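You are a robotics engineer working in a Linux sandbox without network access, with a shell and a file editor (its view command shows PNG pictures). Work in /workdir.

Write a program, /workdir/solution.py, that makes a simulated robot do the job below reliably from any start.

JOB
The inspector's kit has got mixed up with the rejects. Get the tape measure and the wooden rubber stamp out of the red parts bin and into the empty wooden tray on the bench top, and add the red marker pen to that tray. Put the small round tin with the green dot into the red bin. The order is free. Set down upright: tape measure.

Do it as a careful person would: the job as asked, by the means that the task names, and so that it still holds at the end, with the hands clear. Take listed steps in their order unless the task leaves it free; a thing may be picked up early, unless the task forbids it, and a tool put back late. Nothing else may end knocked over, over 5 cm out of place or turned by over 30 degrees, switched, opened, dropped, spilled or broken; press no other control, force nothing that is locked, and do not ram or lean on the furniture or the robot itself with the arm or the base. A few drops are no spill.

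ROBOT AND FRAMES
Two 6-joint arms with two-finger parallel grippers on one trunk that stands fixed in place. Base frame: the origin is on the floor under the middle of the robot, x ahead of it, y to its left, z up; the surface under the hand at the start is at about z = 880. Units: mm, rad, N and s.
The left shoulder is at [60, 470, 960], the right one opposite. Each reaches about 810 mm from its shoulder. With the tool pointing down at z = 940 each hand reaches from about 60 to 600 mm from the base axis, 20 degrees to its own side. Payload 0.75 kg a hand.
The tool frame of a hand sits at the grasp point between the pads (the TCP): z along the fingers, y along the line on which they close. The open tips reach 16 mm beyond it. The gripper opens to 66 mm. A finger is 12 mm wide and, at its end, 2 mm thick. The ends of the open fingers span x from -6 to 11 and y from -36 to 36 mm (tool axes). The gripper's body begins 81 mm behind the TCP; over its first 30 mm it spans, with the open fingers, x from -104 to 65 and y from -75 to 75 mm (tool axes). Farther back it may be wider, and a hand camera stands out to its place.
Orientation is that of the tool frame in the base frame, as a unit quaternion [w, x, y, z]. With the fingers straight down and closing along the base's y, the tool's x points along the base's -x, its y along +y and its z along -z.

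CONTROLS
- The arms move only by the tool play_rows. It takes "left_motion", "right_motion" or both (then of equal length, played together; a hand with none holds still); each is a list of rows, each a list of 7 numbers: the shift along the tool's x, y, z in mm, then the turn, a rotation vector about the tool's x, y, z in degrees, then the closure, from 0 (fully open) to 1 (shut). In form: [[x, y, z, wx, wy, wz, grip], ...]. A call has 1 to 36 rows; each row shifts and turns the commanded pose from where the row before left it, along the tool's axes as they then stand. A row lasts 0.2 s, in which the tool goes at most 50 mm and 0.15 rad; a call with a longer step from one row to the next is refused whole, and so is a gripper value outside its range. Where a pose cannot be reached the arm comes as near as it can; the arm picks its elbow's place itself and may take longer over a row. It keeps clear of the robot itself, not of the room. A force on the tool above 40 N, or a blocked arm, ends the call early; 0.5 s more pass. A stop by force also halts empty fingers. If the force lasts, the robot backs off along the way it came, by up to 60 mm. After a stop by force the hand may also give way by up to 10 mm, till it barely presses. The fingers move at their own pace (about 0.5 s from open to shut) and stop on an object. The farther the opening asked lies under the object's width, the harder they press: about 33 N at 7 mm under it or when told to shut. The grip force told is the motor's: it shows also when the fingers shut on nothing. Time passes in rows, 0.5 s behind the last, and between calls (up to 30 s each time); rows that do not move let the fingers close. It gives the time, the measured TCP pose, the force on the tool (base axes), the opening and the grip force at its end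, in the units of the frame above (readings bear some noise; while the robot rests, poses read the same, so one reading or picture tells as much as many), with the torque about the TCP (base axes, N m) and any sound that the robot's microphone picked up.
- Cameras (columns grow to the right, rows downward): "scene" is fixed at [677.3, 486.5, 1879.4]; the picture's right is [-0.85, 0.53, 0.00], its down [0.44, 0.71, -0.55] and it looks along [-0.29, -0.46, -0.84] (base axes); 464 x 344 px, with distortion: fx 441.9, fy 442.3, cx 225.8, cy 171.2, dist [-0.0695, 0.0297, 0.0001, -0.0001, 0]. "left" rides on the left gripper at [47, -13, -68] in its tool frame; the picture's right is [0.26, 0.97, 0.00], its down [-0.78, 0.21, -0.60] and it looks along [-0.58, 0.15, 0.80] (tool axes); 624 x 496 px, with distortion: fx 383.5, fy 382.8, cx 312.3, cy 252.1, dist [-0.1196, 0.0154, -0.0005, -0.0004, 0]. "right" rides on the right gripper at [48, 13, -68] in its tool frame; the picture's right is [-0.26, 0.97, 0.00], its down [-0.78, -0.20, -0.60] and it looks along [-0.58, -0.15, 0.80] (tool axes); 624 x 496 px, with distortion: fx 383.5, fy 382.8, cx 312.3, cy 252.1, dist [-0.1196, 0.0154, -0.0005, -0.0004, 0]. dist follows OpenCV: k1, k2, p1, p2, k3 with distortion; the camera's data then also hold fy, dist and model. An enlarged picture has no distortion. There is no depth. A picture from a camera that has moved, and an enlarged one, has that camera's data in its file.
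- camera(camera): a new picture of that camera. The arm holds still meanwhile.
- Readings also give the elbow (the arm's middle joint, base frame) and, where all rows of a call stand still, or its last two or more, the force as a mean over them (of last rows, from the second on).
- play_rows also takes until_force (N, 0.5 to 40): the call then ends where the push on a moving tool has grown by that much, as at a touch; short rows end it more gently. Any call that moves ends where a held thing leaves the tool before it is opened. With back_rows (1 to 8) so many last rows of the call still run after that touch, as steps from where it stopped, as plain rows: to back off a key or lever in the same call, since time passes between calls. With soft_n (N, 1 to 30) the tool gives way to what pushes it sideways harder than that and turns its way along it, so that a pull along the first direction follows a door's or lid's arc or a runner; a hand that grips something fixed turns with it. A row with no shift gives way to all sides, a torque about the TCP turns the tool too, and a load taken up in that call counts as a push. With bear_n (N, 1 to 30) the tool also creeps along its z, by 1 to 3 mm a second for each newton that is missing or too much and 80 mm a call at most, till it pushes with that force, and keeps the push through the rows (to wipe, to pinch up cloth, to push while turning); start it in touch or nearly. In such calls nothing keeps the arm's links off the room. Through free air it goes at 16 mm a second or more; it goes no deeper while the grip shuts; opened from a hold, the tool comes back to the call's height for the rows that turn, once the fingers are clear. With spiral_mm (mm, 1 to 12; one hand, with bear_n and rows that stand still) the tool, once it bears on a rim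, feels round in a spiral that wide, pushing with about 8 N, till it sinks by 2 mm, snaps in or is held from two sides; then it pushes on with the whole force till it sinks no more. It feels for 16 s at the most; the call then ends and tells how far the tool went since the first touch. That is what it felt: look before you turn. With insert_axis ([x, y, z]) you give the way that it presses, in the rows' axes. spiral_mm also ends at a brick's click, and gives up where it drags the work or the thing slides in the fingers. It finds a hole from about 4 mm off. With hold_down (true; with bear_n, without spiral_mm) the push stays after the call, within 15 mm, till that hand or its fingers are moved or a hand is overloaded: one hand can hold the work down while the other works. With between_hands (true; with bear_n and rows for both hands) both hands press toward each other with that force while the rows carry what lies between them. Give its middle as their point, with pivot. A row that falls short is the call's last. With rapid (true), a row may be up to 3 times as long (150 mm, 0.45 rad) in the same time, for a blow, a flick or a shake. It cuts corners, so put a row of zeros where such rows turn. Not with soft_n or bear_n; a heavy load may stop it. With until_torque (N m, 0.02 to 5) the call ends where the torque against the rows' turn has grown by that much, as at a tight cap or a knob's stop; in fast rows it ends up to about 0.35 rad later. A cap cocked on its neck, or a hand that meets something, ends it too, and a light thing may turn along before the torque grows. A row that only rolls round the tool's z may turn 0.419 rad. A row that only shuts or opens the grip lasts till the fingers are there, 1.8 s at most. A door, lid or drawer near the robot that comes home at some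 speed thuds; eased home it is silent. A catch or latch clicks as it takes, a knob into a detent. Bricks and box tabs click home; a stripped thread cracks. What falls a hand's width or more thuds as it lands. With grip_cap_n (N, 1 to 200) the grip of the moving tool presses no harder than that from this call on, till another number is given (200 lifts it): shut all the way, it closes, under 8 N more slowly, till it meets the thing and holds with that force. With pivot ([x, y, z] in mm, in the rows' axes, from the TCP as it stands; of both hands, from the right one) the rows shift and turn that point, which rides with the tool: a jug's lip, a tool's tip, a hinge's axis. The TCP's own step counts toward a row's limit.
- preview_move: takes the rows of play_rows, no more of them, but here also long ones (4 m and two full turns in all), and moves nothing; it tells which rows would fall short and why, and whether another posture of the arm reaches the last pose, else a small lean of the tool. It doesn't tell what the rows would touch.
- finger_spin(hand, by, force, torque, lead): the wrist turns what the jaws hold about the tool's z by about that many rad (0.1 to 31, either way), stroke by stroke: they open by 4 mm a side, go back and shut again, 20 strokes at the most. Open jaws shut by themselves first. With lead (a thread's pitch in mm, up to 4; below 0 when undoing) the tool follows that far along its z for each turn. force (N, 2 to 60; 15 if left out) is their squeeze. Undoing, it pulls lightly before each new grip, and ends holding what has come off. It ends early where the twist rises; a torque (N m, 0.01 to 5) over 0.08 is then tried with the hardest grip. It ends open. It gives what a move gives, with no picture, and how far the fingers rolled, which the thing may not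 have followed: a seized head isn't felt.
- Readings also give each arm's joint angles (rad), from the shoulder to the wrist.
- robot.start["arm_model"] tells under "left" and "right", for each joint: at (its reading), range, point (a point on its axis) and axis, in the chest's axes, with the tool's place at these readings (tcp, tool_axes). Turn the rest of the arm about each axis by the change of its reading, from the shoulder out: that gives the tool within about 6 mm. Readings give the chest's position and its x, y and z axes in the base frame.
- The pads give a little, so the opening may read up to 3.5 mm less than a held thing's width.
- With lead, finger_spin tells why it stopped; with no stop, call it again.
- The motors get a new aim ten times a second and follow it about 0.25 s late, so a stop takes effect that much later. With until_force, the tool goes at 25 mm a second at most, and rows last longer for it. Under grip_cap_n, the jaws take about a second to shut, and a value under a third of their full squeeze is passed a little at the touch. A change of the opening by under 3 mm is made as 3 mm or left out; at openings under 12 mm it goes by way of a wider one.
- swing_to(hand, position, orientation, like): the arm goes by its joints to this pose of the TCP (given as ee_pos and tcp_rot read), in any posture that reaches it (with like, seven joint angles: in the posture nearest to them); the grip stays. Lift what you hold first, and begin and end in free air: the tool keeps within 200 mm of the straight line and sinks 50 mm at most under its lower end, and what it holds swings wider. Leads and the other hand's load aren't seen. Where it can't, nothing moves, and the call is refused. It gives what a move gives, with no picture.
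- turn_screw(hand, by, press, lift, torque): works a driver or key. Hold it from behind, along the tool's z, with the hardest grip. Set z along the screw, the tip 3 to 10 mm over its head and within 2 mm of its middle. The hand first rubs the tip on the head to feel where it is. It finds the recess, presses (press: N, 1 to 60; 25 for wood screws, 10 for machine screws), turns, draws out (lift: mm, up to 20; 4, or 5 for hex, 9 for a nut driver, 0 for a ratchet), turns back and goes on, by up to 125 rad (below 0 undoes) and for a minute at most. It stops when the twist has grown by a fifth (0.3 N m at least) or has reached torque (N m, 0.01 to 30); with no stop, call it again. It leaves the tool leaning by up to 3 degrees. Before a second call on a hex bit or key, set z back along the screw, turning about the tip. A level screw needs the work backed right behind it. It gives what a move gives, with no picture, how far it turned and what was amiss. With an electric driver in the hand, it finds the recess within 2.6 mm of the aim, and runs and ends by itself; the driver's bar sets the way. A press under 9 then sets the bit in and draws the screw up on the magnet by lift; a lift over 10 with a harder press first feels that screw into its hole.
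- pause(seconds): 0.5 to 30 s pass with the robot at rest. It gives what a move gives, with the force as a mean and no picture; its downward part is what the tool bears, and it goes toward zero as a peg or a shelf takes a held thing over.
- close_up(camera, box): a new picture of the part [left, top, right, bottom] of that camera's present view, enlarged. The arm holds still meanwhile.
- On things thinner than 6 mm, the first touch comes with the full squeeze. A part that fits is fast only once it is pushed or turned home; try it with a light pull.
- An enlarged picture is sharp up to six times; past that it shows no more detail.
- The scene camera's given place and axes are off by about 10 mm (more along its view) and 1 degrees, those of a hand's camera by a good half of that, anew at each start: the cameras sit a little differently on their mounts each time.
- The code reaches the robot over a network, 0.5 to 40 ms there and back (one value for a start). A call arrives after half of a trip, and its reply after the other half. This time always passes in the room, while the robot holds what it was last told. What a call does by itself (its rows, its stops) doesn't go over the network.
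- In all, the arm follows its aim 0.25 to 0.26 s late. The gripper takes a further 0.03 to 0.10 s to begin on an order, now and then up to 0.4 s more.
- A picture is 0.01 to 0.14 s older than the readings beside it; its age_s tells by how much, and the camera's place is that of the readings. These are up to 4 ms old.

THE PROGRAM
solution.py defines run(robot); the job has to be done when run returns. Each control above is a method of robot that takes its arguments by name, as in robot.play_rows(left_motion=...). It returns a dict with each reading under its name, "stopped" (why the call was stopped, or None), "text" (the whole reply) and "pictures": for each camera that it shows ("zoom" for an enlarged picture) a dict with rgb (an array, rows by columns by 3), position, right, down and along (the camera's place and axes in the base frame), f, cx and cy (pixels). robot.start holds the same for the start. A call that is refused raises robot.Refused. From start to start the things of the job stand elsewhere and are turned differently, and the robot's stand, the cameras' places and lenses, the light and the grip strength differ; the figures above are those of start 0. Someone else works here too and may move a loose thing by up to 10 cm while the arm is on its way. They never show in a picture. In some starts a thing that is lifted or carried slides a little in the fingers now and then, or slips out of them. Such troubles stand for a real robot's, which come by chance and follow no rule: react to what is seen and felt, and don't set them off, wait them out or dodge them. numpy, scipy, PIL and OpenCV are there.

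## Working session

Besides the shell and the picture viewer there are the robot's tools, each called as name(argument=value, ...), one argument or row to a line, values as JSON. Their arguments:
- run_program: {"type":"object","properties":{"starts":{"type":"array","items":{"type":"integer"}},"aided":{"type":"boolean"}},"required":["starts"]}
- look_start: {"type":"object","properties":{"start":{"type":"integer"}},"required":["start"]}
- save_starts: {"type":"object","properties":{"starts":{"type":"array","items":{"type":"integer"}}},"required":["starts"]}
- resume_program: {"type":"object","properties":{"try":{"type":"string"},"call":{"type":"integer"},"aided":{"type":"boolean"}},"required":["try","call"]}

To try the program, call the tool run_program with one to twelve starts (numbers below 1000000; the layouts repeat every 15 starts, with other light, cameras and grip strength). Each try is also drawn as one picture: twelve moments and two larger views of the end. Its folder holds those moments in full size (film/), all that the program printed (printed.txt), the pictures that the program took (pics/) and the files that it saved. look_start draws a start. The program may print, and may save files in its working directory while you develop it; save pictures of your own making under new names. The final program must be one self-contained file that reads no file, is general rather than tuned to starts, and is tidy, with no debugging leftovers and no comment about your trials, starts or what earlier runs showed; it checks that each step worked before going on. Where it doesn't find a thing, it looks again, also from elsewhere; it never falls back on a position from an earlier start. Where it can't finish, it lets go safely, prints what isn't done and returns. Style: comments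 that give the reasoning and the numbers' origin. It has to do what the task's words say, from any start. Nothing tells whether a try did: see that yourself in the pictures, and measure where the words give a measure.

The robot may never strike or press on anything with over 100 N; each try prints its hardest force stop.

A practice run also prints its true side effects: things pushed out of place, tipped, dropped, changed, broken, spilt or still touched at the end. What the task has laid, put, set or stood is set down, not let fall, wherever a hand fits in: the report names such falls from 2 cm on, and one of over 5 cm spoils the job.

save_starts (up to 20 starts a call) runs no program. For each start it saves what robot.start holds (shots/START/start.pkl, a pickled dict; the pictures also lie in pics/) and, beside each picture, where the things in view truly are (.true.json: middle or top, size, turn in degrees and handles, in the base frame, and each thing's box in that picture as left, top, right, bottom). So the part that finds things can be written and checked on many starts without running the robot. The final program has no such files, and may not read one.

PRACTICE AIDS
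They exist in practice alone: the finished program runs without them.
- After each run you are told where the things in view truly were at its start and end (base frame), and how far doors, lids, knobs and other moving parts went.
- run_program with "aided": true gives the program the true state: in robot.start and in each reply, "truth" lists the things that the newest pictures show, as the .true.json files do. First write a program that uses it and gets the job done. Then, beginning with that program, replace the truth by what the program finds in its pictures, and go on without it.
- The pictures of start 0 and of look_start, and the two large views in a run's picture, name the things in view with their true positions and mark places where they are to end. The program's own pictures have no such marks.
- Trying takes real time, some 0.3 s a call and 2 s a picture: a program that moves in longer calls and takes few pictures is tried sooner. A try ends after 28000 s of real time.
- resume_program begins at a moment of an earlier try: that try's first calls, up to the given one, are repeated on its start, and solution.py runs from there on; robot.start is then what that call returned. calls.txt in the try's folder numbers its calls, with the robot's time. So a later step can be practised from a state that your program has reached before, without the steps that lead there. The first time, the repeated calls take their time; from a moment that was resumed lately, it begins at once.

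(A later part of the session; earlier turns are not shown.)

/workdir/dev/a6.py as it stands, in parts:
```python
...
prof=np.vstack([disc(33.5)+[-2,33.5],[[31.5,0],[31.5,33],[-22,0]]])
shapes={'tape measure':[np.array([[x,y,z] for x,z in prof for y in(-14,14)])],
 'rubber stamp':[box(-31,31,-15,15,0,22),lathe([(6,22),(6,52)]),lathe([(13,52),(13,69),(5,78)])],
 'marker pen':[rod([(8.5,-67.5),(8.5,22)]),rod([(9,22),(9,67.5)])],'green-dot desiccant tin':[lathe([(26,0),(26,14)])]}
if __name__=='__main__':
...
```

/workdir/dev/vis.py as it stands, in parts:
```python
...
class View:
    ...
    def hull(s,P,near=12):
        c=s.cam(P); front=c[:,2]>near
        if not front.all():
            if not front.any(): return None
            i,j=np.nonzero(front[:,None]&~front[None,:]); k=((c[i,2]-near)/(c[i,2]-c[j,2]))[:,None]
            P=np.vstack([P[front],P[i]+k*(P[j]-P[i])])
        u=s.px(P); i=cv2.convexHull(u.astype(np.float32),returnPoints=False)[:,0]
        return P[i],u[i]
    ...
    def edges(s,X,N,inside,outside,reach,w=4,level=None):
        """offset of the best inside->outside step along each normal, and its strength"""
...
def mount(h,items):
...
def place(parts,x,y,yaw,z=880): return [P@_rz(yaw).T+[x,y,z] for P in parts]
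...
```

View /workdir/viz/a.png

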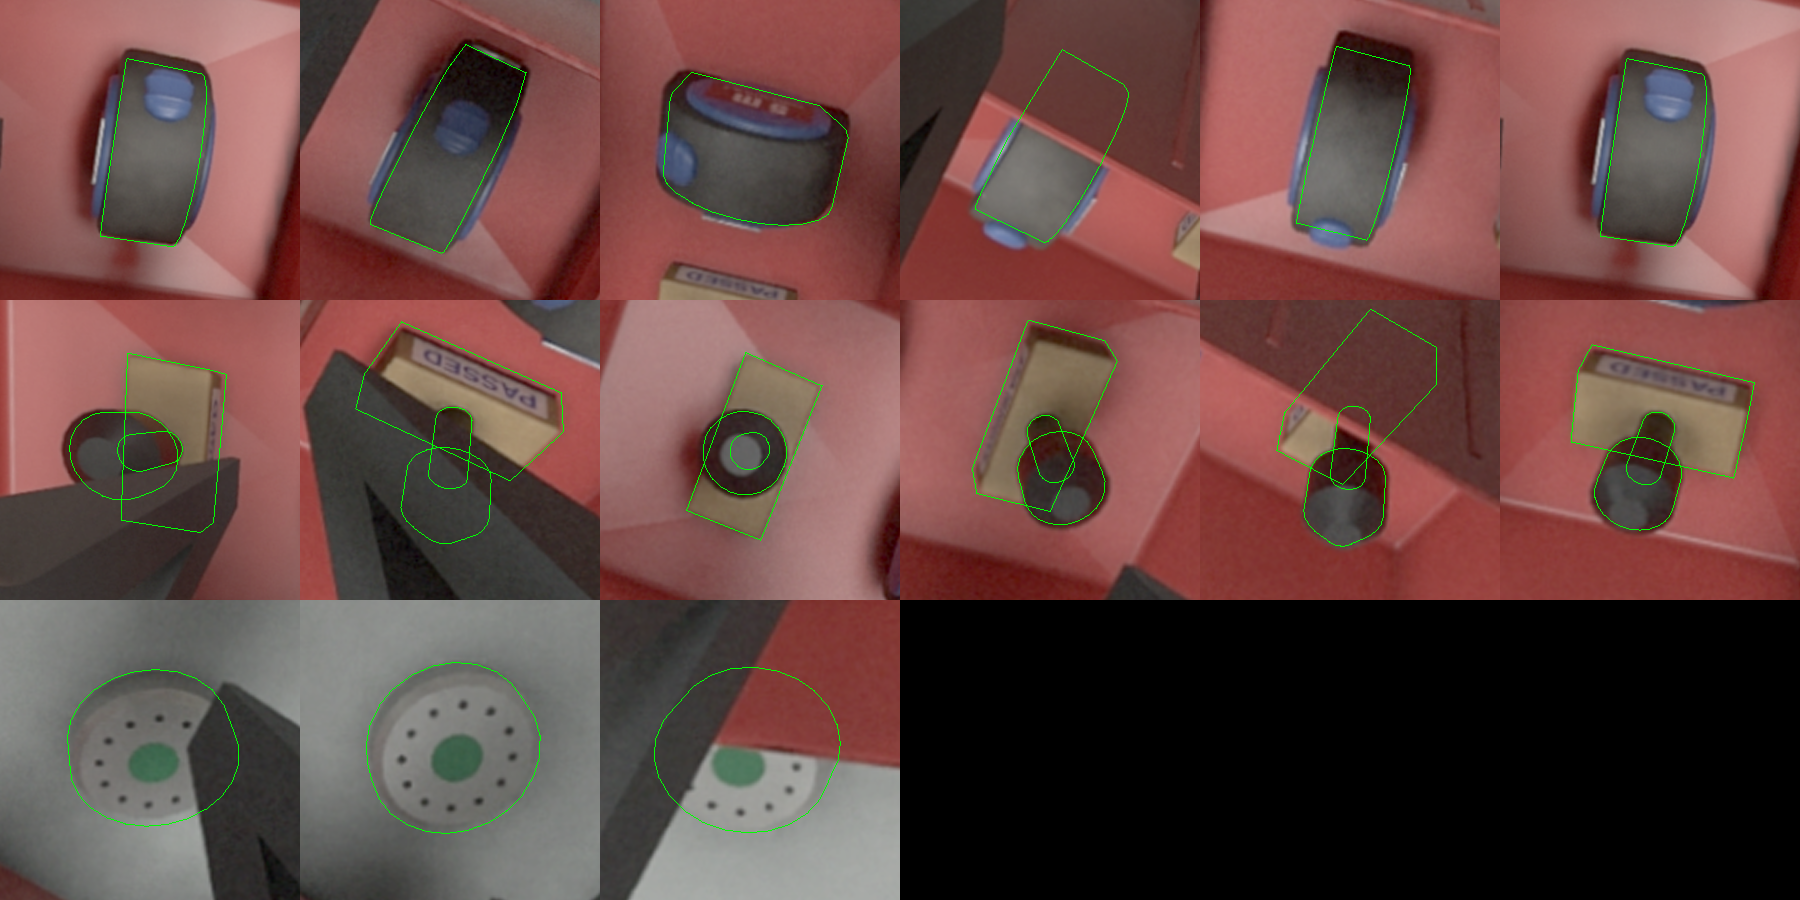

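```bash
mkdir -p /workdir/src; cd /workdir/src; cat > 10_head.py <<'EOF'
"""Sort the inspector's kit: tape measure, stamp and marker into the tray, tin into the bin.

The arms read their own pose some degrees off and the cameras sit loosely, so the program
first calibrates itself: each hand camera against its own fingers, and each arm against the
outlines of the bin and the tray. Things are found by fitting their shapes to colour maps.
Every pick and set-down is planned with a model of the hand, checked by a picture and by the
finger gap, and planned anew from fresh pictures whenever the scene is not as expected.

Units are mm, rad and N; poses are 4 x 4 matrices in the base frame.
"""
import cv2
import numpy as np
from scipy.spatial import ConvexHull
from scipy.spatial.transform import Rotation

BENCH_Z = 880.0  # given with the job; what is left of it goes into each arm's calibration
HANDS = ("left", "right")


# ---------------------------------------------------------------------------------- geometry

def rot(vector):
    return Rotation.from_rotvec(vector).as_matrix()


def rotvec(matrix):
    return Rotation.from_matrix(matrix).as_rotvec()


def about(axis, angle):
    """Turn(s) about the x (0), y (1) or z (2) axis."""
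    i, j = (axis + 1) % 3, (axis + 2) % 3
    turn = np.zeros(np.shape(angle) + (3, 3))
    turn[..., axis, axis] = 1
    turn[..., i, i] = turn[..., j, j] = np.cos(angle)
    turn[..., j, i] = np.sin(angle)
    turn[..., i, j] = -np.sin(angle)
    return turn


def pose(turn=np.eye(3), place=(0, 0, 0)):
    """Pose(s) from turn(s) and place(s), which are broadcast against each other."""
    result = np.zeros(np.broadcast_shapes(np.shape(turn)[:-2], np.shape(place)[:-1]) + (4, 4))
    result[..., :3, :3], result[..., :3, 3], result[..., 3, 3] = turn, place, 1
    return result


def flat_pose(x, y, z, yaw):
    return pose(about(2, yaw), np.stack(np.broadcast_arrays(x, y, z), -1))


def raised(poses, height):
    return flat_pose(0, 0, height, 0) @ poses


def apply(poses, points):
    return points @ np.swapaxes(poses[..., :3, :3], -1, -2) + poses[..., None, :3, 3]


def inv(poses):
    return np.linalg.inv(poses)


def yaw_of(poses):
    return np.arctan2(poses[..., 1, 0], poses[..., 0, 0])


def distance(a, b):
    return np.linalg.norm(a[..., :3, 3] - b[..., :3, 3], axis=-1)


def angle_between(a, b):
    return np.linalg.norm(rotvec(a[:3, :3].T @ b[:3, :3]))


def combinations(*axes):
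    """Every combination of the axes' values, as one flat array for each axis."""
    return [a.ravel() for a in np.meshgrid(*axes, indexing="ij")]


def ramp(value, low, high):
    return np.clip((value - low) / (high - low), 0, 1)


class Solid:
    """A convex body, with the colour that it shows in pictures."""

    def __init__(self, corners, colour=None):
        self.hull = ConvexHull(np.asarray(corners, float))
        self.corners = self.hull.points[self.hull.vertices]
        self.planes = np.unique(self.hull.equations.round(4), axis=0)
        self.colour = colour

    def gap(self, points):
        """Distance of points from the body: below 0 inside, on the safe side near edges."""
        return (points @ self.planes[:, :3].T + self.planes[:, 3]).max(-1)

    def skin(self, count):
        """Points spread evenly over the surface (steps of the plastic number's powers)."""
        faces = self.hull.points[self.hull.simplices]
        a, b = faces[:, 1] - faces[:, 0], faces[:, 2] - faces[:, 0]
        area = np.cumsum(np.linalg.norm(np.cross(a, b), axis=1))
        k = np.arange(count) + 0.5
        i = np.searchsorted(area, k / count * area[-1])
        uv = k[:, None] * [0.7548777, 0.5698403] % 1
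        uv = np.where(uv.sum(1, keepdims=True) > 1, 1 - uv, uv)
        return faces[i, 0] + uv[:, :1] * a[i] + uv[:, 1:] * b[i]

    def shell(self, spacing):
        """Corners and surface points, about that far apart."""
        return np.vstack([self.corners, self.skin(int(self.hull.area / spacing ** 2))])


def box(xs, ys, zs):
    return np.stack(combinations(xs, ys, zs), 1)


def circle(radius, count=16):
    angle = np.arange(count) * 2 * np.pi / count
    return radius * np.c_[np.cos(angle), np.sin(angle)]


def lathe(*profile):
    """Corners of a body turned about z, from (radius, z) pairs."""
    return np.array([[x, y, z] for radius, z in profile for x, y in circle(radius)])


def slab(outline, ys):
    """Corners of an outline in the x-z plane, drawn out along y."""
    return np.array([[x, y, z] for x, z in outline for y in ys])


EOF
cat > 20_models.py <<'EOF'
# ------------------------------------------------------------------------------------ shapes
# All sizes were measured in calibrated pictures. A thing's frame lies in the middle of its
# foot, with x along its length.

def bin_shape():
    """235 x 150 x 125, 3 mm walls that taper downward, the front (-x) cut down to 71."""
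    def corner(sx, sy, z, degrees, inset=0.0):
        half_x, half_y = 112.7 + 5.0 * z / 125, 72.2 + 3.1 * z / 125
        a = np.radians(degrees)
        return [sx * (half_x - 5 + (5 - inset) * np.cos(a)),
                sy * (half_y - 5 + (5 - inset) * np.sin(a)), z]

    both, arc = (-1, 1), (0, 45, 90)
    walls = [[corner(sx, sy, z, a) for sx in both for sy in both for z in (3, 4) for a in arc],
             [corner(1, sy, z, a) for sy in both for z in (3, 125) for a in arc],
             [corner(-1, sy, z, a) for sy in both for z in (3, 71) for a in arc],
             box((104, 114), (-68, 68), (107, 119))]  # the lip inside the back wall
    for sy in both:
        walls.append([corner(sx, sy, z, 90, inset)
                      for sx in both for z in (3, 125) for inset in (0, 3)])
        walls.append([corner(-1, sy, z, a) for z in (3, 125) for a in arc]
                     + [[corner(-1, sy, z, 0)[0], sy * 63, z] for z in (3, 125)])
    return [Solid(wall, "red") for wall in walls]


def tray_shape():
    """249 x 145 x 27; the floor reaches up to the tops of the thin ribs that cross it."""
    x, y = 124.6, 72.7
    walls = [box((-x, x), (-y, y), (0, FLOORS["tray"]))]
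    for s in (-1, 1):
        walls += [box((s * 118, s * x), (-y, y), (0, 27.3)),
                  box((-x, x), (s * 68, s * y), (0, 27.3))]
    return [Solid(wall, "wood") for wall in walls]


def rod(radius, start, end):
    return lathe((radius, start), (radius, end))[:, [2, 0, 1]] + [0, 0, 9]


FLOORS = {"bin": 4.0, "tray": 10.0}  # what things stand on, above the bench
INSIDE = {"bin": (110.0, 69.0), "tray": (118.0, 68.0)}  # half length and width at the floor
TAPE_SIDE = np.vstack([circle(33.5) + [-2, 33.5], [[-22, 0], [35, 0], [35, 30]]])
SHAPES = {
    "bin": bin_shape(),
    "tray": tray_shape(),
    "can": [Solid(box((-152, 152), (-78, 78), (0, 183)), "olive")],
    "tape": [Solid(slab(TAPE_SIDE, (-15, 15)), "case"),
             Solid(slab(circle(24) + [-2, 33.5], (-17.5, 17.5)), "face"),
             Solid(slab(circle(4, 8) + [22, 58], (-6, 6)), "lock")],
    "stamp": [Solid(lathe((13.3, 52), (13.3, 69), (5, 78)), "knob"),
              Solid(lathe((6, 22), (6, 52)), "knob"),
              Solid(box((-31, 31), (-15, 15), (3, 22)), "block")],
    "pen": [Solid(rod(9, 22, 67.5), "cap"), Solid(rod(8.5, -60, 22), "barrel"),
            Solid(rod(8, -67.5, -60), "cap")],
    "tin": [Solid(lathe((7.7, 13.8), (7.7, 14)), "dot"),
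            Solid(lathe((26, 0), (26, 14)), "metal")],
}
LANDMARKS = ("bin", "tray")
LABELS = {"tape": "tape measure", "stamp": "rubber stamp", "pen": "marker pen", "tin": "tin"}

# The hand in the tool frame. The fingers were fitted to their outlines in the hand cameras,
# the rest was measured in close-ups of the scene camera.
FULL_GAP = 66.0
PAD = np.array([4.0, 0.0, 11.0])  # the middle between the pads, 5 mm behind the tips
HAND_BODY = np.vstack([Solid(corners).shell(9) for corners in (
    box((-20, 20), (-75, 75), (-105, -81)),  # rail
    box((-35, 35), (-45, 45), (-106, -102)),  # plate behind the rail
    box((41, 65), (-22, 22), (-91, -69)),  # hand camera, on either side of the middle
    slab([(-22, -87), (-34, -87), (-110, -122), (-68, -142), (-22, -135)], (-21, 21)),  # bracket
    slab([(-101, -98), (-110, -122), (-72, -140), (-63, -116)], (-21, 21)),  # the block on it
    box((-35, 35), (-35, 35), (-230, -106)),  # motor and wrist
)])


def finger_corners(gap, root):
    """Both fingers, as wedges from the tips back to z = root: x from, x to, y from, y to."""
    tip = np.array([-0.8, 8.95, 0.15, 1.63])
    back = tip + (np.array([-17.2, 18.3, 4.6, 22.0]) - tip) * (16 - root) / 46
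    return [np.vstack([box(e[:2], side * (gap / 2 + e[2:]), [z])
                       for e, z in ((tip, 16), (back, root))]) for side in (-1, 1)]


FINGER = np.vstack([Solid(corners).shell(7) for corners in (
    finger_corners(0, -30)[1],
    np.vstack([box((-17, 18), (4, 22), [-30]), box((-28, 28), (4, 24), [-58]),
               box((-22, 22), (4, 24), [-81])]),
)])


def hand_points(gap):
    finger = FINGER + [0, gap / 2, 0]
    return np.vstack([HAND_BODY, finger, finger * [1, -1, 1]])


# -------------------------------------------------------------------------------- kinematics
# Link lengths and ranges are those of robot.start["arm_model"]. The joints are: waist,
# shoulder, elbow, forearm roll, wrist pitch, wrist roll. The left arm's turns are mirrored.

MIRROR = {"left": -1.0, "right": 1.0}
SHOULDER = {"left": np.array([60.0, 470.0, 960.0]), "right": np.array([60.0, -470.0, 960.0])}
UPPER_ARM, FOREARM, HAND_LENGTH = np.array([60.0, 0.0, 300.0]), 300.0, 199.7
# Stretched, the wrist is 606 from the shoulder; the rest is left for making up the arm's sag.
WRIST_REACH = 594.0
MAX_PITCH, MAX_ROLL = 2.12, 2.93  # the ranges, less room for joint offsets and friction


def forward(hand, q):
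    s = MIRROR[hand]
    waist = about(2, s * q[0])
    forearm = waist @ about(1, q[1] + q[2])
    tool = forearm @ about(2, s * q[3]) @ about(1, q[4]) @ about(2, s * q[5])
    return pose(tool, SHOULDER[hand] + waist @ about(1, q[1]) @ UPPER_ARM
                + FOREARM * forearm[:, 2] + HAND_LENGTH * tool[:, 2])


def inverse(hand, tools):
    """Elbow-up joint angles for tool pose(s), and the wrist's distance from the shoulder."""
    s, upper = MIRROR[hand], np.linalg.norm(UPPER_ARM)
    bend = np.arctan2(UPPER_ARM[0], UPPER_ARM[2])
    wrist = tools[..., :3, 3] - HAND_LENGTH * tools[..., :3, 2] - SHOULDER[hand]
    reach = np.linalg.norm(wrist, axis=-1)
    d = np.clip(reach, 50, upper + FOREARM - 0.01)
    waist = np.arctan2(wrist[..., 1], wrist[..., 0])
    shoulder = (np.arccos(wrist[..., 2] / reach) - bend
                - np.arccos((upper ** 2 + d ** 2 - FOREARM ** 2) / (2 * upper * d)))
    elbow = bend + np.arccos((d ** 2 - upper ** 2 - FOREARM ** 2) / (2 * upper * FOREARM))
    m = np.swapaxes(about(2, waist) @ about(1, shoulder + elbow), -1, -2) @ tools[..., :3, :3]
    return np.stack([s * waist, shoulder, elbow, s * np.arctan2(m[..., 1, 2], m[..., 0, 2]),
                     np.arccos(np.clip(m[..., 2, 2], -1, 1)),
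                     s * np.arctan2(m[..., 2, 1], -m[..., 2, 0])], -1), reach


def reachable(hand, tools):
    q, reach = inverse(hand, tools)
    return (reach < WRIST_REACH) & (q[..., 4] < MAX_PITCH) & (np.abs(q[..., 5]) < MAX_ROLL)


def pointing_down(place, yaw, lean=0.0):
    """Tool pose(s) with the hand camera looking toward yaw and the fingers leaning that way."""
    return pose(about(2, yaw) @ about(1, np.pi - np.asarray(lean)), place)


def within_reach(hand, tool):
    """The pose, with the fingers leaned away from the shoulder as far as reaching it takes."""
    out = tool[:2, 3] - SHOULDER[hand][:2]
    step = rot(np.array([out[1], -out[0], 0]) / np.linalg.norm(out) * 0.01)
    tool = tool.copy()
    for _ in range(80):
        q, reach = inverse(hand, tool)
        if reach < WRIST_REACH + 1 and q[4] < MAX_PITCH + 0.02:
            break
        tool[:3, :3] = step @ tool[:3, :3]
    return tool


def with_roll(hand, tool, roll):
    """The pose, turned about its own z so that the wrist's roll joint stands at roll."""
    return tool @ pose(about(2, MIRROR[hand] * (roll - inverse(hand, tool)[0][5])))


def path_between(hand, start, end, step=25.0):
    """Poses after start on a straight line to end. The roll goes by its joint, which cannot
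    pass half a turn, and 0.12 rad a pose leaves room under a row's limit of 0.15."""
    rolls = inverse(hand, np.array([start, end]))[0][:, 5]
    axis = np.cross(start[:3, 2], end[:3, 2])
    swing = axis / (np.linalg.norm(axis) + 1e-9) * np.arccos(min(start[:3, 2] @ end[:3, 2], 1))
    count = int(max(distance(start, end) / step,
                    (abs(rolls[1] - rolls[0]) + np.linalg.norm(swing)) / 0.12)) + 1
    path = []
    for t in np.linspace(0, 1, count + 1)[1:]:
        tool = pose(rot(t * swing) @ start[:3, :3], (1 - t) * start[:3, 3] + t * end[:3, 3])
        path.append(with_roll(hand, within_reach(hand, tool), (1 - t) * rolls[0] + t * rolls[1]))
    return path


EOF
cat > 30_view.py <<'EOF'
# ---------------------------------------------------------------------------------- pictures

class View:
    """One picture, undistorted and white-balanced, with its camera's pose and colour maps."""

    def __init__(self, source, picture, grey=None):
        self.source = source
        self.told = pose(Rotation.from_matrix(np.stack(
            [picture["right"], picture["down"], picture["along"]], 1)).as_matrix(),
            picture["position"])
        self.camera = self.told
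        self.f, self.centre = picture["f"], np.array([picture["cx"], picture["cy"]], float)
        rgb = picture["rgb"]
        height, width = rgb.shape[:2]
        self.valid = np.ones((height, width), bool)
        if picture.get("dist") is not None:
            border = int(0.07 * width)  # room for the corners that the lens has pulled in
            lens = np.array([[self.f, 0, self.centre[0]],
                             [0, picture["fy"], self.centre[1]], [0, 0, 1]])
            self.centre += border
            ideal = np.array([[self.f, 0, self.centre[0]], [0, self.f, self.centre[1]], [0, 0, 1]])
            x, y = cv2.initUndistortRectifyMap(
                lens, np.array(picture["dist"], float), None, ideal,
                (width + 2 * border, height + 2 * border), cv2.CV_32FC1)
            rgb = cv2.remap(rgb, x, y, cv2.INTER_LINEAR, borderMode=cv2.BORDER_REPLICATE)
            self.valid = (x > 1) & (y > 1) & (x < width - 2) & (y < height - 2)
        self.free = self.valid  # pixels that the hand's own fingers do not cover
        rgb = cv2.GaussianBlur(rgb.astype(np.float32), (0, 0), 0.8)
        self.grey = self.bench_grey(rgb) if grey is None else grey
        self.rgb = (rgb * (140 / self.grey)).astype(np.float32)
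        self.maps = self.colour_maps()

    def bench_grey(self, rgb):
        """The colour of the grey bench, which is the brighter half of what has little colour."""
        pixels = rgb[self.valid][::7]
        tint = np.linalg.norm(np.diff(np.log(pixels + 4), axis=1), axis=1)
        pixels = pixels[(tint < 0.25) & (pixels[:, 1] > 50)]
        return np.median(pixels[pixels[:, 1] >= np.percentile(pixels[:, 1], 40)], axis=0)

    def colour_maps(self):
        """How much each pixel is of each colour, 0 to 1. Ratios of channels hold in shadow
        too; the limits lie between the values measured on the things and on their grounds."""
        log = np.log(self.rgb + 6)
        rg, gb = log[..., 0] - log[..., 1], log[..., 1] - log[..., 2]
        value = self.rgb.max(2)
        lit = ramp(value, 18, 32)
        red = ramp(rg - 0.9 * np.maximum(gb, 0), 0.08, 0.35) * lit
        wood = ramp(gb, 0.12, 0.3) * ramp(rg, 0.04, 0.13) * ramp(gb - 0.6 * rg, -0.03, 0.1) * lit
        plain = 1 - ramp(np.hypot(rg, gb), 0.2, 0.4)
        around = cv2.resize(cv2.medianBlur(np.clip(value[::6, ::6], 0, 255).astype(np.uint8), 31),
                            value.shape[::-1])
        return {
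            "red": red, "wood": wood,
            "blue": ramp(-gb, 0.15, 0.35) * ramp(-rg, -0.25, -0.05) * lit,
            "green": ramp(-rg, 0.15, 0.35) * ramp(gb, 0, 0.1) * ramp(value, 35, 55),
            "olive": ramp(gb - rg, 0.08, 0.2) * ramp(-rg, -0.02, 0.06) * ramp(value, 90, 65),
            "dark": np.maximum(plain * ramp(value, 120, 70), ramp(value, 45, 25)),
            "pale": plain * ramp(value, 45, 75),
            "white": plain * ramp(value / (around + 1.0), 1.03, 1.2) * ramp(value, 70, 100),
            "black": ramp(value, 85, 25),
        }

    def in_camera(self, points):
        return (points - self.camera[:3, 3]) @ self.camera[:3, :3]

    def project(self, points):
        local = self.in_camera(points)
        return local[..., :2] / np.maximum(local[..., 2:], 1) * self.f + self.centre

    def sample(self, image, pixels):
        """The image's values at an array of places; 0 outside the picture."""
        if pixels.size == 0:
            return np.zeros(pixels.shape[:-1], np.float32)
        rows = pixels.reshape(len(pixels), -1, 2).astype(np.float32)
        values = cv2.remap(np.asarray(image, np.float32), rows, None, cv2.INTER_LINEAR)
        return values.reshape(pixels.shape[:-1])

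    def silhouette(self, corners, near=12.0):
        """The corners that outline a convex body, after cutting it off just before the lens."""
        depth = self.in_camera(corners)[:, 2]
        front = depth > near
        if not front.any():
            return None
        i, j = np.nonzero(front[:, None] & ~front)
        share = ((depth[i] - near) / (depth[i] - depth[j]))[:, None]
        corners = np.vstack([corners[front], corners[i] + share * (corners[j] - corners[i])])
        order = cv2.convexHull(self.project(corners).astype(np.float32), returnPoints=False)
        return corners[order[:, 0]]

    def mask(self, bodies, grow=0):
        mask = np.zeros(self.valid.shape, np.uint8)
        for rim in map(self.silhouette, bodies):
            if rim is not None:
                cv2.fillPoly(mask, [np.round(self.project(rim) * 8).astype(np.int32)], 1, shift=3)
        return cv2.dilate(mask, np.ones((2 * grow + 1,) * 2, np.uint8)) > 0

    def depth_of(self, solids, frame):
        """For each pixel, how far along the view the solids begin."""
        depth = np.full(self.valid.shape, 1e4, np.float32)
        eye = inv(frame) @ self.camera
        for solid in solids:
            v, u = np.nonzero(self.mask([apply(frame, solid.corners)]))
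            height = solid.planes[:, :3] @ eye[:3, 3] + solid.planes[:, 3]
            facing = height > 0
            if len(u) and facing.any():
                rays = np.c_[(np.c_[u, v] - self.centre) / self.f, np.ones(len(u))]
                slope = rays @ (solid.planes[facing, :3] @ eye[:3, :3]).T
                entry = (height[facing] / np.maximum(-slope, 1e-6)).max(1)
                farthest = self.in_camera(apply(frame, solid.corners))[:, 2].max()
                depth[v, u] = np.minimum(depth[v, u], np.minimum(entry, farthest))
        return depth

    def outline(self, bodies, spacing=7):
        """Points on the joint outline of convex bodies, and its outward normals in pixels."""
        points, normals = [np.zeros((0, 3))], [np.zeros((0, 2))]
        for rim in map(self.silhouette, bodies):
            if rim is None:
                continue
            pixels, depth = self.project(rim), self.in_camera(rim)[:, 2]
            sides = np.roll(pixels, -1, 0) - pixels
            lengths = np.linalg.norm(sides, axis=1)
            starts = np.r_[0, np.cumsum(lengths)]
            along = np.arange(spacing / 2, starts[-1], spacing)
            i = np.searchsorted(starts, along, "right") - 1
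            j = (i + 1) % len(rim)
            t = (along - starts[i]) / lengths[i]
            t = t * depth[i] / (t * depth[i] + (1 - t) * depth[j])  # even in the picture
            points.append(rim[i] + t[:, None] * (rim[j] - rim[i]))
            normals.append(sides[i][:, ::-1] * [1, -1] / lengths[i, None])
        points, normals = np.vstack(points), np.vstack(normals)
        pixels = self.project(points)
        keep = ((self.sample(self.free, pixels) > 0.9)
                & (self.sample(self.mask(bodies), pixels + 2.5 * normals) < 0.1))
        return points[keep], normals[keep]

    def match(self, bodies, inside, outside, level, reach):
        """Pairs points of the bodies' outline with the step from inside to outside that lies
        within reach pixels of each. The step's exact place is where level falls fastest."""
        points, normals = self.outline(bodies)
        pixels = self.project(points)
        shifts = np.arange(-reach, reach + 1)

        def along(image, offsets):
            return self.sample(image, pixels[:, None] + offsets[..., None] * normals[:, None])

        def fall(image):  # mean of the 4 pixels before each shift less that of the 4 behind
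            line = along(image, np.arange(-reach - 4, reach + 5)[None])
            return sum(line[:, k:k + len(shifts)] * np.sign(4 - k) / 4 for k in range(9))

        strength = np.minimum(fall(inside), -fall(outside))
        best = np.argmax(strength * (1 - 0.4 * (shifts / reach) ** 2), axis=1)
        offset, fine = shifts[best].astype(float), np.arange(-3, 3.1, 0.5)
        for _ in range(2):
            drop = np.maximum(-np.diff(along(level, offset[:, None] + fine), axis=1), 0) ** 2
            offset += np.clip(drop @ (fine[1:] - 0.25) / (drop.sum(1) + 1e-6), -1.5, 1.5)
        good = strength[np.arange(len(best)), best] > 0.4
        return points[good], normals[good], (pixels + offset[:, None] * normals)[good]


def robust_fit(misfit, x, prior, information, scale):
    """Gauss-Newton steps on misfits in pixels, with Cauchy weights and a Gaussian prior.
    Neighbouring outline points share their errors, so each counts as if 3 pixels unsure.
    Returns the estimate and its information matrix."""
    for _ in range(3):
        error = misfit(x)
        jacobian = np.stack([(misfit(x + 1e-4 * unit) - error) / 1e-4
                             for unit in np.eye(len(x))], 1)
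        weighted = jacobian.T / (1 + (error / scale) ** 2) / max(3, scale) ** 2
        total = information + weighted @ jacobian
        x = x - np.linalg.solve(total, weighted @ error + information @ (x - prior))
    return x, total


def fit_mount(view, mount, gap):
    """The hand camera's true pose in the tool frame, from the outline of the black fingers.
    Returns it with the number of outline points that fit to a pixel."""
    x, black = np.zeros(6), view.maps["black"]
    information = np.diag(np.array([7, 4, 7, 0.007, 0.007, 0.007]) ** -2.0)

    def misfit(x):
        view.camera = pose(rot(x[3:]) @ mount[:3, :3], mount[:3, 3] + x[:3])
        return ((view.project(points) - found) * normals).sum(1)

    view.camera = mount
    for reach in (70, 60, 50, 40, 25, 15, 8, 4):
        matched = view.match(finger_corners(gap, -30), black * view.valid,
                             (1 - black) * view.valid, -view.rgb[..., 1], reach)
        points, normals, found = (a[matched[0][:, 2] > -22] for a in matched)  # not the cut end
        x, _ = robust_fit(misfit, x, np.zeros(6), information, max(reach / 5, 0.7))
        support = int((np.abs(misfit(x)) < 1).sum())
    return view.camera, support


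EOF
```

```text
(no output)
```

```bash
cd /workdir; ls; ls src dev runs; cat src/10_head.py
```

```text
dev
pics
runs
shots
solution.py
src
start0
viz
dev:
__pycache__
a1.py
a2.py
a3.py
a4.py
a5.py
a6.py
fit_bin.py
fit_finger.py
fit_kin.py
fit_kin2.py
lib.py
obs.pkl
poses.pkl
vis.py

runs:
002_start9
003_start9
004_start9
005_start9
006_start1
006_start13
006_start7
007_start12
007_start2
007_start8

src:
10_head.py
20_models.py
30_view.py
"""Sort the inspector's kit: tape measure, stamp and marker into the tray, tin into the bin.

The arms read their own pose some degrees off and the cameras sit loosely, so the program
first calibrates itself: each hand camera against its own fingers, and each arm against the
outlines of the bin and the tray. Things are found by fitting their shapes to colour maps.
Every pick and set-down is planned with a model of the hand, checked by a picture and by the
finger gap, and planned anew from fresh pictures whenever the scene is not as expected.

Units are mm, rad and N; poses are 4 x 4 matrices in the base frame.
"""
import cv2
import numpy as np
from scipy.spatial import ConvexHull
from scipy.spatial.transform import Rotation

BENCH_Z = 880.0  # given with the job; what is left of it goes into each arm's calibration
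HANDS = ("left", "right")


# ---------------------------------------------------------------------------------- geometry

def rot(vector):
    return Rotation.from_rotvec(vector).as_matrix()


def rotvec(matrix):
    return Rotation.from_matrix(matrix).as_rotvec()


def about(axis, angle):
    """Turn(s) about the x (0), y (1) or z (2) axis."""
    i, j = (axis + 1) % 3, (axis + 2) % 3
    turn = np.zeros(np.shape(angle) + (3, 3))
    turn[..., axis, axis] = 1
    turn[..., i, i] = turn[..., j, j] = np.cos(angle)
    turn[..., j, i] = np.sin(angle)
    turn[..., i, j] = -np.sin(angle)
    return turn


def pose(turn=np.eye(3), place=(0, 0, 0)):
    """Pose(s) from turn(s) and place(s), which are broadcast against each other."""
    result = np.zeros(np.broadcast_shapes(np.shape(turn)[:-2], np.shape(place)[:-1]) + (4, 4))
    result[..., :3, :3], result[..., :3, 3], result[..., 3, 3] = turn, place, 1
    return result


def flat_pose(x, y, z, yaw):
    return pose(about(2, yaw), np.stack(np.broadcast_arrays(x, y, z), -1))


def raised(poses, height):
    return flat_pose(0, 0, height, 0) @ poses


def apply(poses, points):
    return points @ np.swapaxes(poses[..., :3, :3], -1, -2) + poses[..., None, :3, 3]


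def inv(poses):
    return np.linalg.inv(poses)


def yaw_of(poses):
    return np.arctan2(poses[..., 1, 0], poses[..., 0, 0])


def distance(a, b):
    return np.linalg.norm(a[..., :3, 3] - b[..., :3, 3], axis=-1)


def angle_between(a, b):
    return np.linalg.norm(rotvec(a[:3, :3].T @ b[:3, :3]))


def combinations(*axes):
    """Every combination of the axes' values, as one flat array for each axis."""
    return [a.ravel() for a in np.meshgrid(*axes, indexing="ij")]


def ramp(value, low, high):
    return np.clip((value - low) / (high - low), 0, 1)


class Solid:
    """A convex body, with the colour that it shows in pictures."""

    def __init__(self, corners, colour=None):
        self.hull = ConvexHull(np.asarray(corners, float))
        self.corners = self.hull.points[self.hull.vertices]
        self.planes = np.unique(self.hull.equations.round(4), axis=0)
        self.colour = colour

    def gap(self, points):
        """Distance of points from the body: below 0 inside, on the safe side near edges."""
        return (points @ self.planes[:, :3].T + self.planes[:, 3]).max(-1)

    def skin(self, count):
        """Points spread evenly over the surface (steps of the plastic number's powers)."""
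        faces = self.hull.points[self.hull.simplices]
        a, b = faces[:, 1] - faces[:, 0], faces[:, 2] - faces[:, 0]
        area = np.cumsum(np.linalg.norm(np.cross(a, b), axis=1))
        k = np.arange(count) + 0.5
        i = np.searchsorted(area, k / count * area[-1])
        uv = k[:, None] * [0.7548777, 0.5698403] % 1
        uv = np.where(uv.sum(1, keepdims=True) > 1, 1 - uv, uv)
        return faces[i, 0] + uv[:, :1] * a[i] + uv[:, 1:] * b[i]

    def shell(self, spacing):
        """Corners and surface points, about that far apart."""
        return np.vstack([self.corners, self.skin(int(self.hull.area / spacing ** 2))])


def box(xs, ys, zs):
    return np.stack(combinations(xs, ys, zs), 1)


def circle(radius, count=16):
    angle = np.arange(count) * 2 * np.pi / count
    return radius * np.c_[np.cos(angle), np.sin(angle)]


def lathe(*profile):
    """Corners of a body turned about z, from (radius, z) pairs."""
    return np.array([[x, y, z] for radius, z in profile for x, y in circle(radius)])


def slab(outline, ys):
    """Corners of an outline in the x-z plane, drawn out along y."""
    return np.array([[x, y, z] for x, z in outline for y in ys])
```

```bash
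cd /workdir; cat src/20_models.py
```

```text
# ------------------------------------------------------------------------------------ shapes
# All sizes were measured in calibrated pictures. A thing's frame lies in the middle of its
# foot, with x along its length.

def bin_shape():
    """235 x 150 x 125, 3 mm walls that taper downward, the front (-x) cut down to 71."""
    def corner(sx, sy, z, degrees, inset=0.0):
        half_x, half_y = 112.7 + 5.0 * z / 125, 72.2 + 3.1 * z / 125
        a = np.radians(degrees)
        return [sx * (half_x - 5 + (5 - inset) * np.cos(a)),
                sy * (half_y - 5 + (5 - inset) * np.sin(a)), z]

    both, arc = (-1, 1), (0, 45, 90)
    walls = [[corner(sx, sy, z, a) for sx in both for sy in both for z in (3, 4) for a in arc],
             [corner(1, sy, z, a) for sy in both for z in (3, 125) for a in arc],
             [corner(-1, sy, z, a) for sy in both for z in (3, 71) for a in arc],
             box((104, 114), (-68, 68), (107, 119))]  # the lip inside the back wall
    for sy in both:
        walls.append([corner(sx, sy, z, 90, inset)
                      for sx in both for z in (3, 125) for inset in (0, 3)])
        walls.append([corner(-1, sy, z, a) for z in (3, 125) for a in arc]
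                     + [[corner(-1, sy, z, 0)[0], sy * 63, z] for z in (3, 125)])
    return [Solid(wall, "red") for wall in walls]


def tray_shape():
    """249 x 145 x 27; the floor reaches up to the tops of the thin ribs that cross it."""
    x, y = 124.6, 72.7
    walls = [box((-x, x), (-y, y), (0, FLOORS["tray"]))]
    for s in (-1, 1):
        walls += [box((s * 118, s * x), (-y, y), (0, 27.3)),
                  box((-x, x), (s * 68, s * y), (0, 27.3))]
    return [Solid(wall, "wood") for wall in walls]


def rod(radius, start, end):
    return lathe((radius, start), (radius, end))[:, [2, 0, 1]] + [0, 0, 9]


FLOORS = {"bin": 4.0, "tray": 10.0}  # what things stand on, above the bench
INSIDE = {"bin": (110.0, 69.0), "tray": (118.0, 68.0)}  # half length and width at the floor
TAPE_SIDE = np.vstack([circle(33.5) + [-2, 33.5], [[-22, 0], [35, 0], [35, 30]]])
SHAPES = {
    "bin": bin_shape(),
    "tray": tray_shape(),
    "can": [Solid(box((-152, 152), (-78, 78), (0, 183)), "olive")],
    "tape": [Solid(slab(TAPE_SIDE, (-15, 15)), "case"),
             Solid(slab(circle(24) + [-2, 33.5], (-17.5, 17.5)), "face"),
             Solid(slab(circle(4, 8) + [22, 58], (-6, 6)), "lock")],
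    "stamp": [Solid(lathe((13.3, 52), (13.3, 69), (5, 78)), "knob"),
              Solid(lathe((6, 22), (6, 52)), "knob"),
              Solid(box((-31, 31), (-15, 15), (3, 22)), "block")],
    "pen": [Solid(rod(9, 22, 67.5), "cap"), Solid(rod(8.5, -60, 22), "barrel"),
            Solid(rod(8, -67.5, -60), "cap")],
    "tin": [Solid(lathe((7.7, 13.8), (7.7, 14)), "dot"),
            Solid(lathe((26, 0), (26, 14)), "metal")],
}
LANDMARKS = ("bin", "tray")
LABELS = {"tape": "tape measure", "stamp": "rubber stamp", "pen": "marker pen", "tin": "tin"}

# The hand in the tool frame. The fingers were fitted to their outlines in the hand cameras,
# the rest was measured in close-ups of the scene camera.
FULL_GAP = 66.0
PAD = np.array([4.0, 0.0, 11.0])  # the middle between the pads, 5 mm behind the tips
HAND_BODY = np.vstack([Solid(corners).shell(9) for corners in (
    box((-20, 20), (-75, 75), (-105, -81)),  # rail
    box((-35, 35), (-45, 45), (-106, -102)),  # plate behind the rail
    box((41, 65), (-22, 22), (-91, -69)),  # hand camera, on either side of the middle
    slab([(-22, -87), (-34, -87), (-110, -122), (-68, -142), (-22, -135)], (-21, 21)),  # bracket
    slab([(-101, -98), (-110, -122), (-72, -140), (-63, -116)], (-21, 21)),  # the block on it
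    box((-35, 35), (-35, 35), (-230, -106)),  # motor and wrist
)])


def finger_corners(gap, root):
    """Both fingers, as wedges from the tips back to z = root: x from, x to, y from, y to."""
    tip = np.array([-0.8, 8.95, 0.15, 1.63])
    back = tip + (np.array([-17.2, 18.3, 4.6, 22.0]) - tip) * (16 - root) / 46
    return [np.vstack([box(e[:2], side * (gap / 2 + e[2:]), [z])
                       for e, z in ((tip, 16), (back, root))]) for side in (-1, 1)]


FINGER = np.vstack([Solid(corners).shell(7) for corners in (
    finger_corners(0, -30)[1],
    np.vstack([box((-17, 18), (4, 22), [-30]), box((-28, 28), (4, 24), [-58]),
               box((-22, 22), (4, 24), [-81])]),
)])


def hand_points(gap):
    finger = FINGER + [0, gap / 2, 0]
    return np.vstack([HAND_BODY, finger, finger * [1, -1, 1]])


# -------------------------------------------------------------------------------- kinematics
# Link lengths and ranges are those of robot.start["arm_model"]. The joints are: waist,
# shoulder, elbow, forearm roll, wrist pitch, wrist roll. The left arm's turns are mirrored.

MIRROR = {"left": -1.0, "right": 1.0}
SHOULDER = {"left": np.array([60.0, 470.0, 960.0]), "right": np.array([60.0, -470.0, 960.0])}
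UPPER_ARM, FOREARM, HAND_LENGTH = np.array([60.0, 0.0, 300.0]), 300.0, 199.7
# Stretched, the wrist is 606 from the shoulder; the rest is left for making up the arm's sag.
WRIST_REACH = 594.0
MAX_PITCH, MAX_ROLL = 2.12, 2.93  # the ranges, less room for joint offsets and friction


def forward(hand, q):
    s = MIRROR[hand]
    waist = about(2, s * q[0])
    forearm = waist @ about(1, q[1] + q[2])
    tool = forearm @ about(2, s * q[3]) @ about(1, q[4]) @ about(2, s * q[5])
    return pose(tool, SHOULDER[hand] + waist @ about(1, q[1]) @ UPPER_ARM
                + FOREARM * forearm[:, 2] + HAND_LENGTH * tool[:, 2])


def inverse(hand, tools):
    """Elbow-up joint angles for tool pose(s), and the wrist's distance from the shoulder."""
    s, upper = MIRROR[hand], np.linalg.norm(UPPER_ARM)
    bend = np.arctan2(UPPER_ARM[0], UPPER_ARM[2])
    wrist = tools[..., :3, 3] - HAND_LENGTH * tools[..., :3, 2] - SHOULDER[hand]
    reach = np.linalg.norm(wrist, axis=-1)
    d = np.clip(reach, 50, upper + FOREARM - 0.01)
    waist = np.arctan2(wrist[..., 1], wrist[..., 0])
    shoulder = (np.arccos(wrist[..., 2] / reach) - bend
                - np.arccos((upper ** 2 + d ** 2 - FOREARM ** 2) / (2 * upper * d)))
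    elbow = bend + np.arccos((d ** 2 - upper ** 2 - FOREARM ** 2) / (2 * upper * FOREARM))
    m = np.swapaxes(about(2, waist) @ about(1, shoulder + elbow), -1, -2) @ tools[..., :3, :3]
    return np.stack([s * waist, shoulder, elbow, s * np.arctan2(m[..., 1, 2], m[..., 0, 2]),
                     np.arccos(np.clip(m[..., 2, 2], -1, 1)),
                     s * np.arctan2(m[..., 2, 1], -m[..., 2, 0])], -1), reach


def reachable(hand, tools):
    q, reach = inverse(hand, tools)
    return (reach < WRIST_REACH) & (q[..., 4] < MAX_PITCH) & (np.abs(q[..., 5]) < MAX_ROLL)


def pointing_down(place, yaw, lean=0.0):
    """Tool pose(s) with the hand camera looking toward yaw and the fingers leaning that way."""
    return pose(about(2, yaw) @ about(1, np.pi - np.asarray(lean)), place)


def within_reach(hand, tool):
    """The pose, with the fingers leaned away from the shoulder as far as reaching it takes."""
    out = tool[:2, 3] - SHOULDER[hand][:2]
    step = rot(np.array([out[1], -out[0], 0]) / np.linalg.norm(out) * 0.01)
    tool = tool.copy()
    for _ in range(80):
        q, reach = inverse(hand, tool)
        if reach < WRIST_REACH + 1 and q[4] < MAX_PITCH + 0.02:
            break
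        tool[:3, :3] = step @ tool[:3, :3]
    return tool


def with_roll(hand, tool, roll):
    """The pose, turned about its own z so that the wrist's roll joint stands at roll."""
    return tool @ pose(about(2, MIRROR[hand] * (roll - inverse(hand, tool)[0][5])))


def path_between(hand, start, end, step=25.0):
    """Poses after start on a straight line to end. The roll goes by its joint, which cannot
    pass half a turn, and 0.12 rad a pose leaves room under a row's limit of 0.15."""
    rolls = inverse(hand, np.array([start, end]))[0][:, 5]
    axis = np.cross(start[:3, 2], end[:3, 2])
    swing = axis / (np.linalg.norm(axis) + 1e-9) * np.arccos(min(start[:3, 2] @ end[:3, 2], 1))
    count = int(max(distance(start, end) / step,
                    (abs(rolls[1] - rolls[0]) + np.linalg.norm(swing)) / 0.12)) + 1
    path = []
    for t in np.linspace(0, 1, count + 1)[1:]:
        tool = pose(rot(t * swing) @ start[:3, :3], (1 - t) * start[:3, 3] + t * end[:3, 3])
        path.append(with_roll(hand, within_reach(hand, tool), (1 - t) * rolls[0] + t * rolls[1]))
    return path
```

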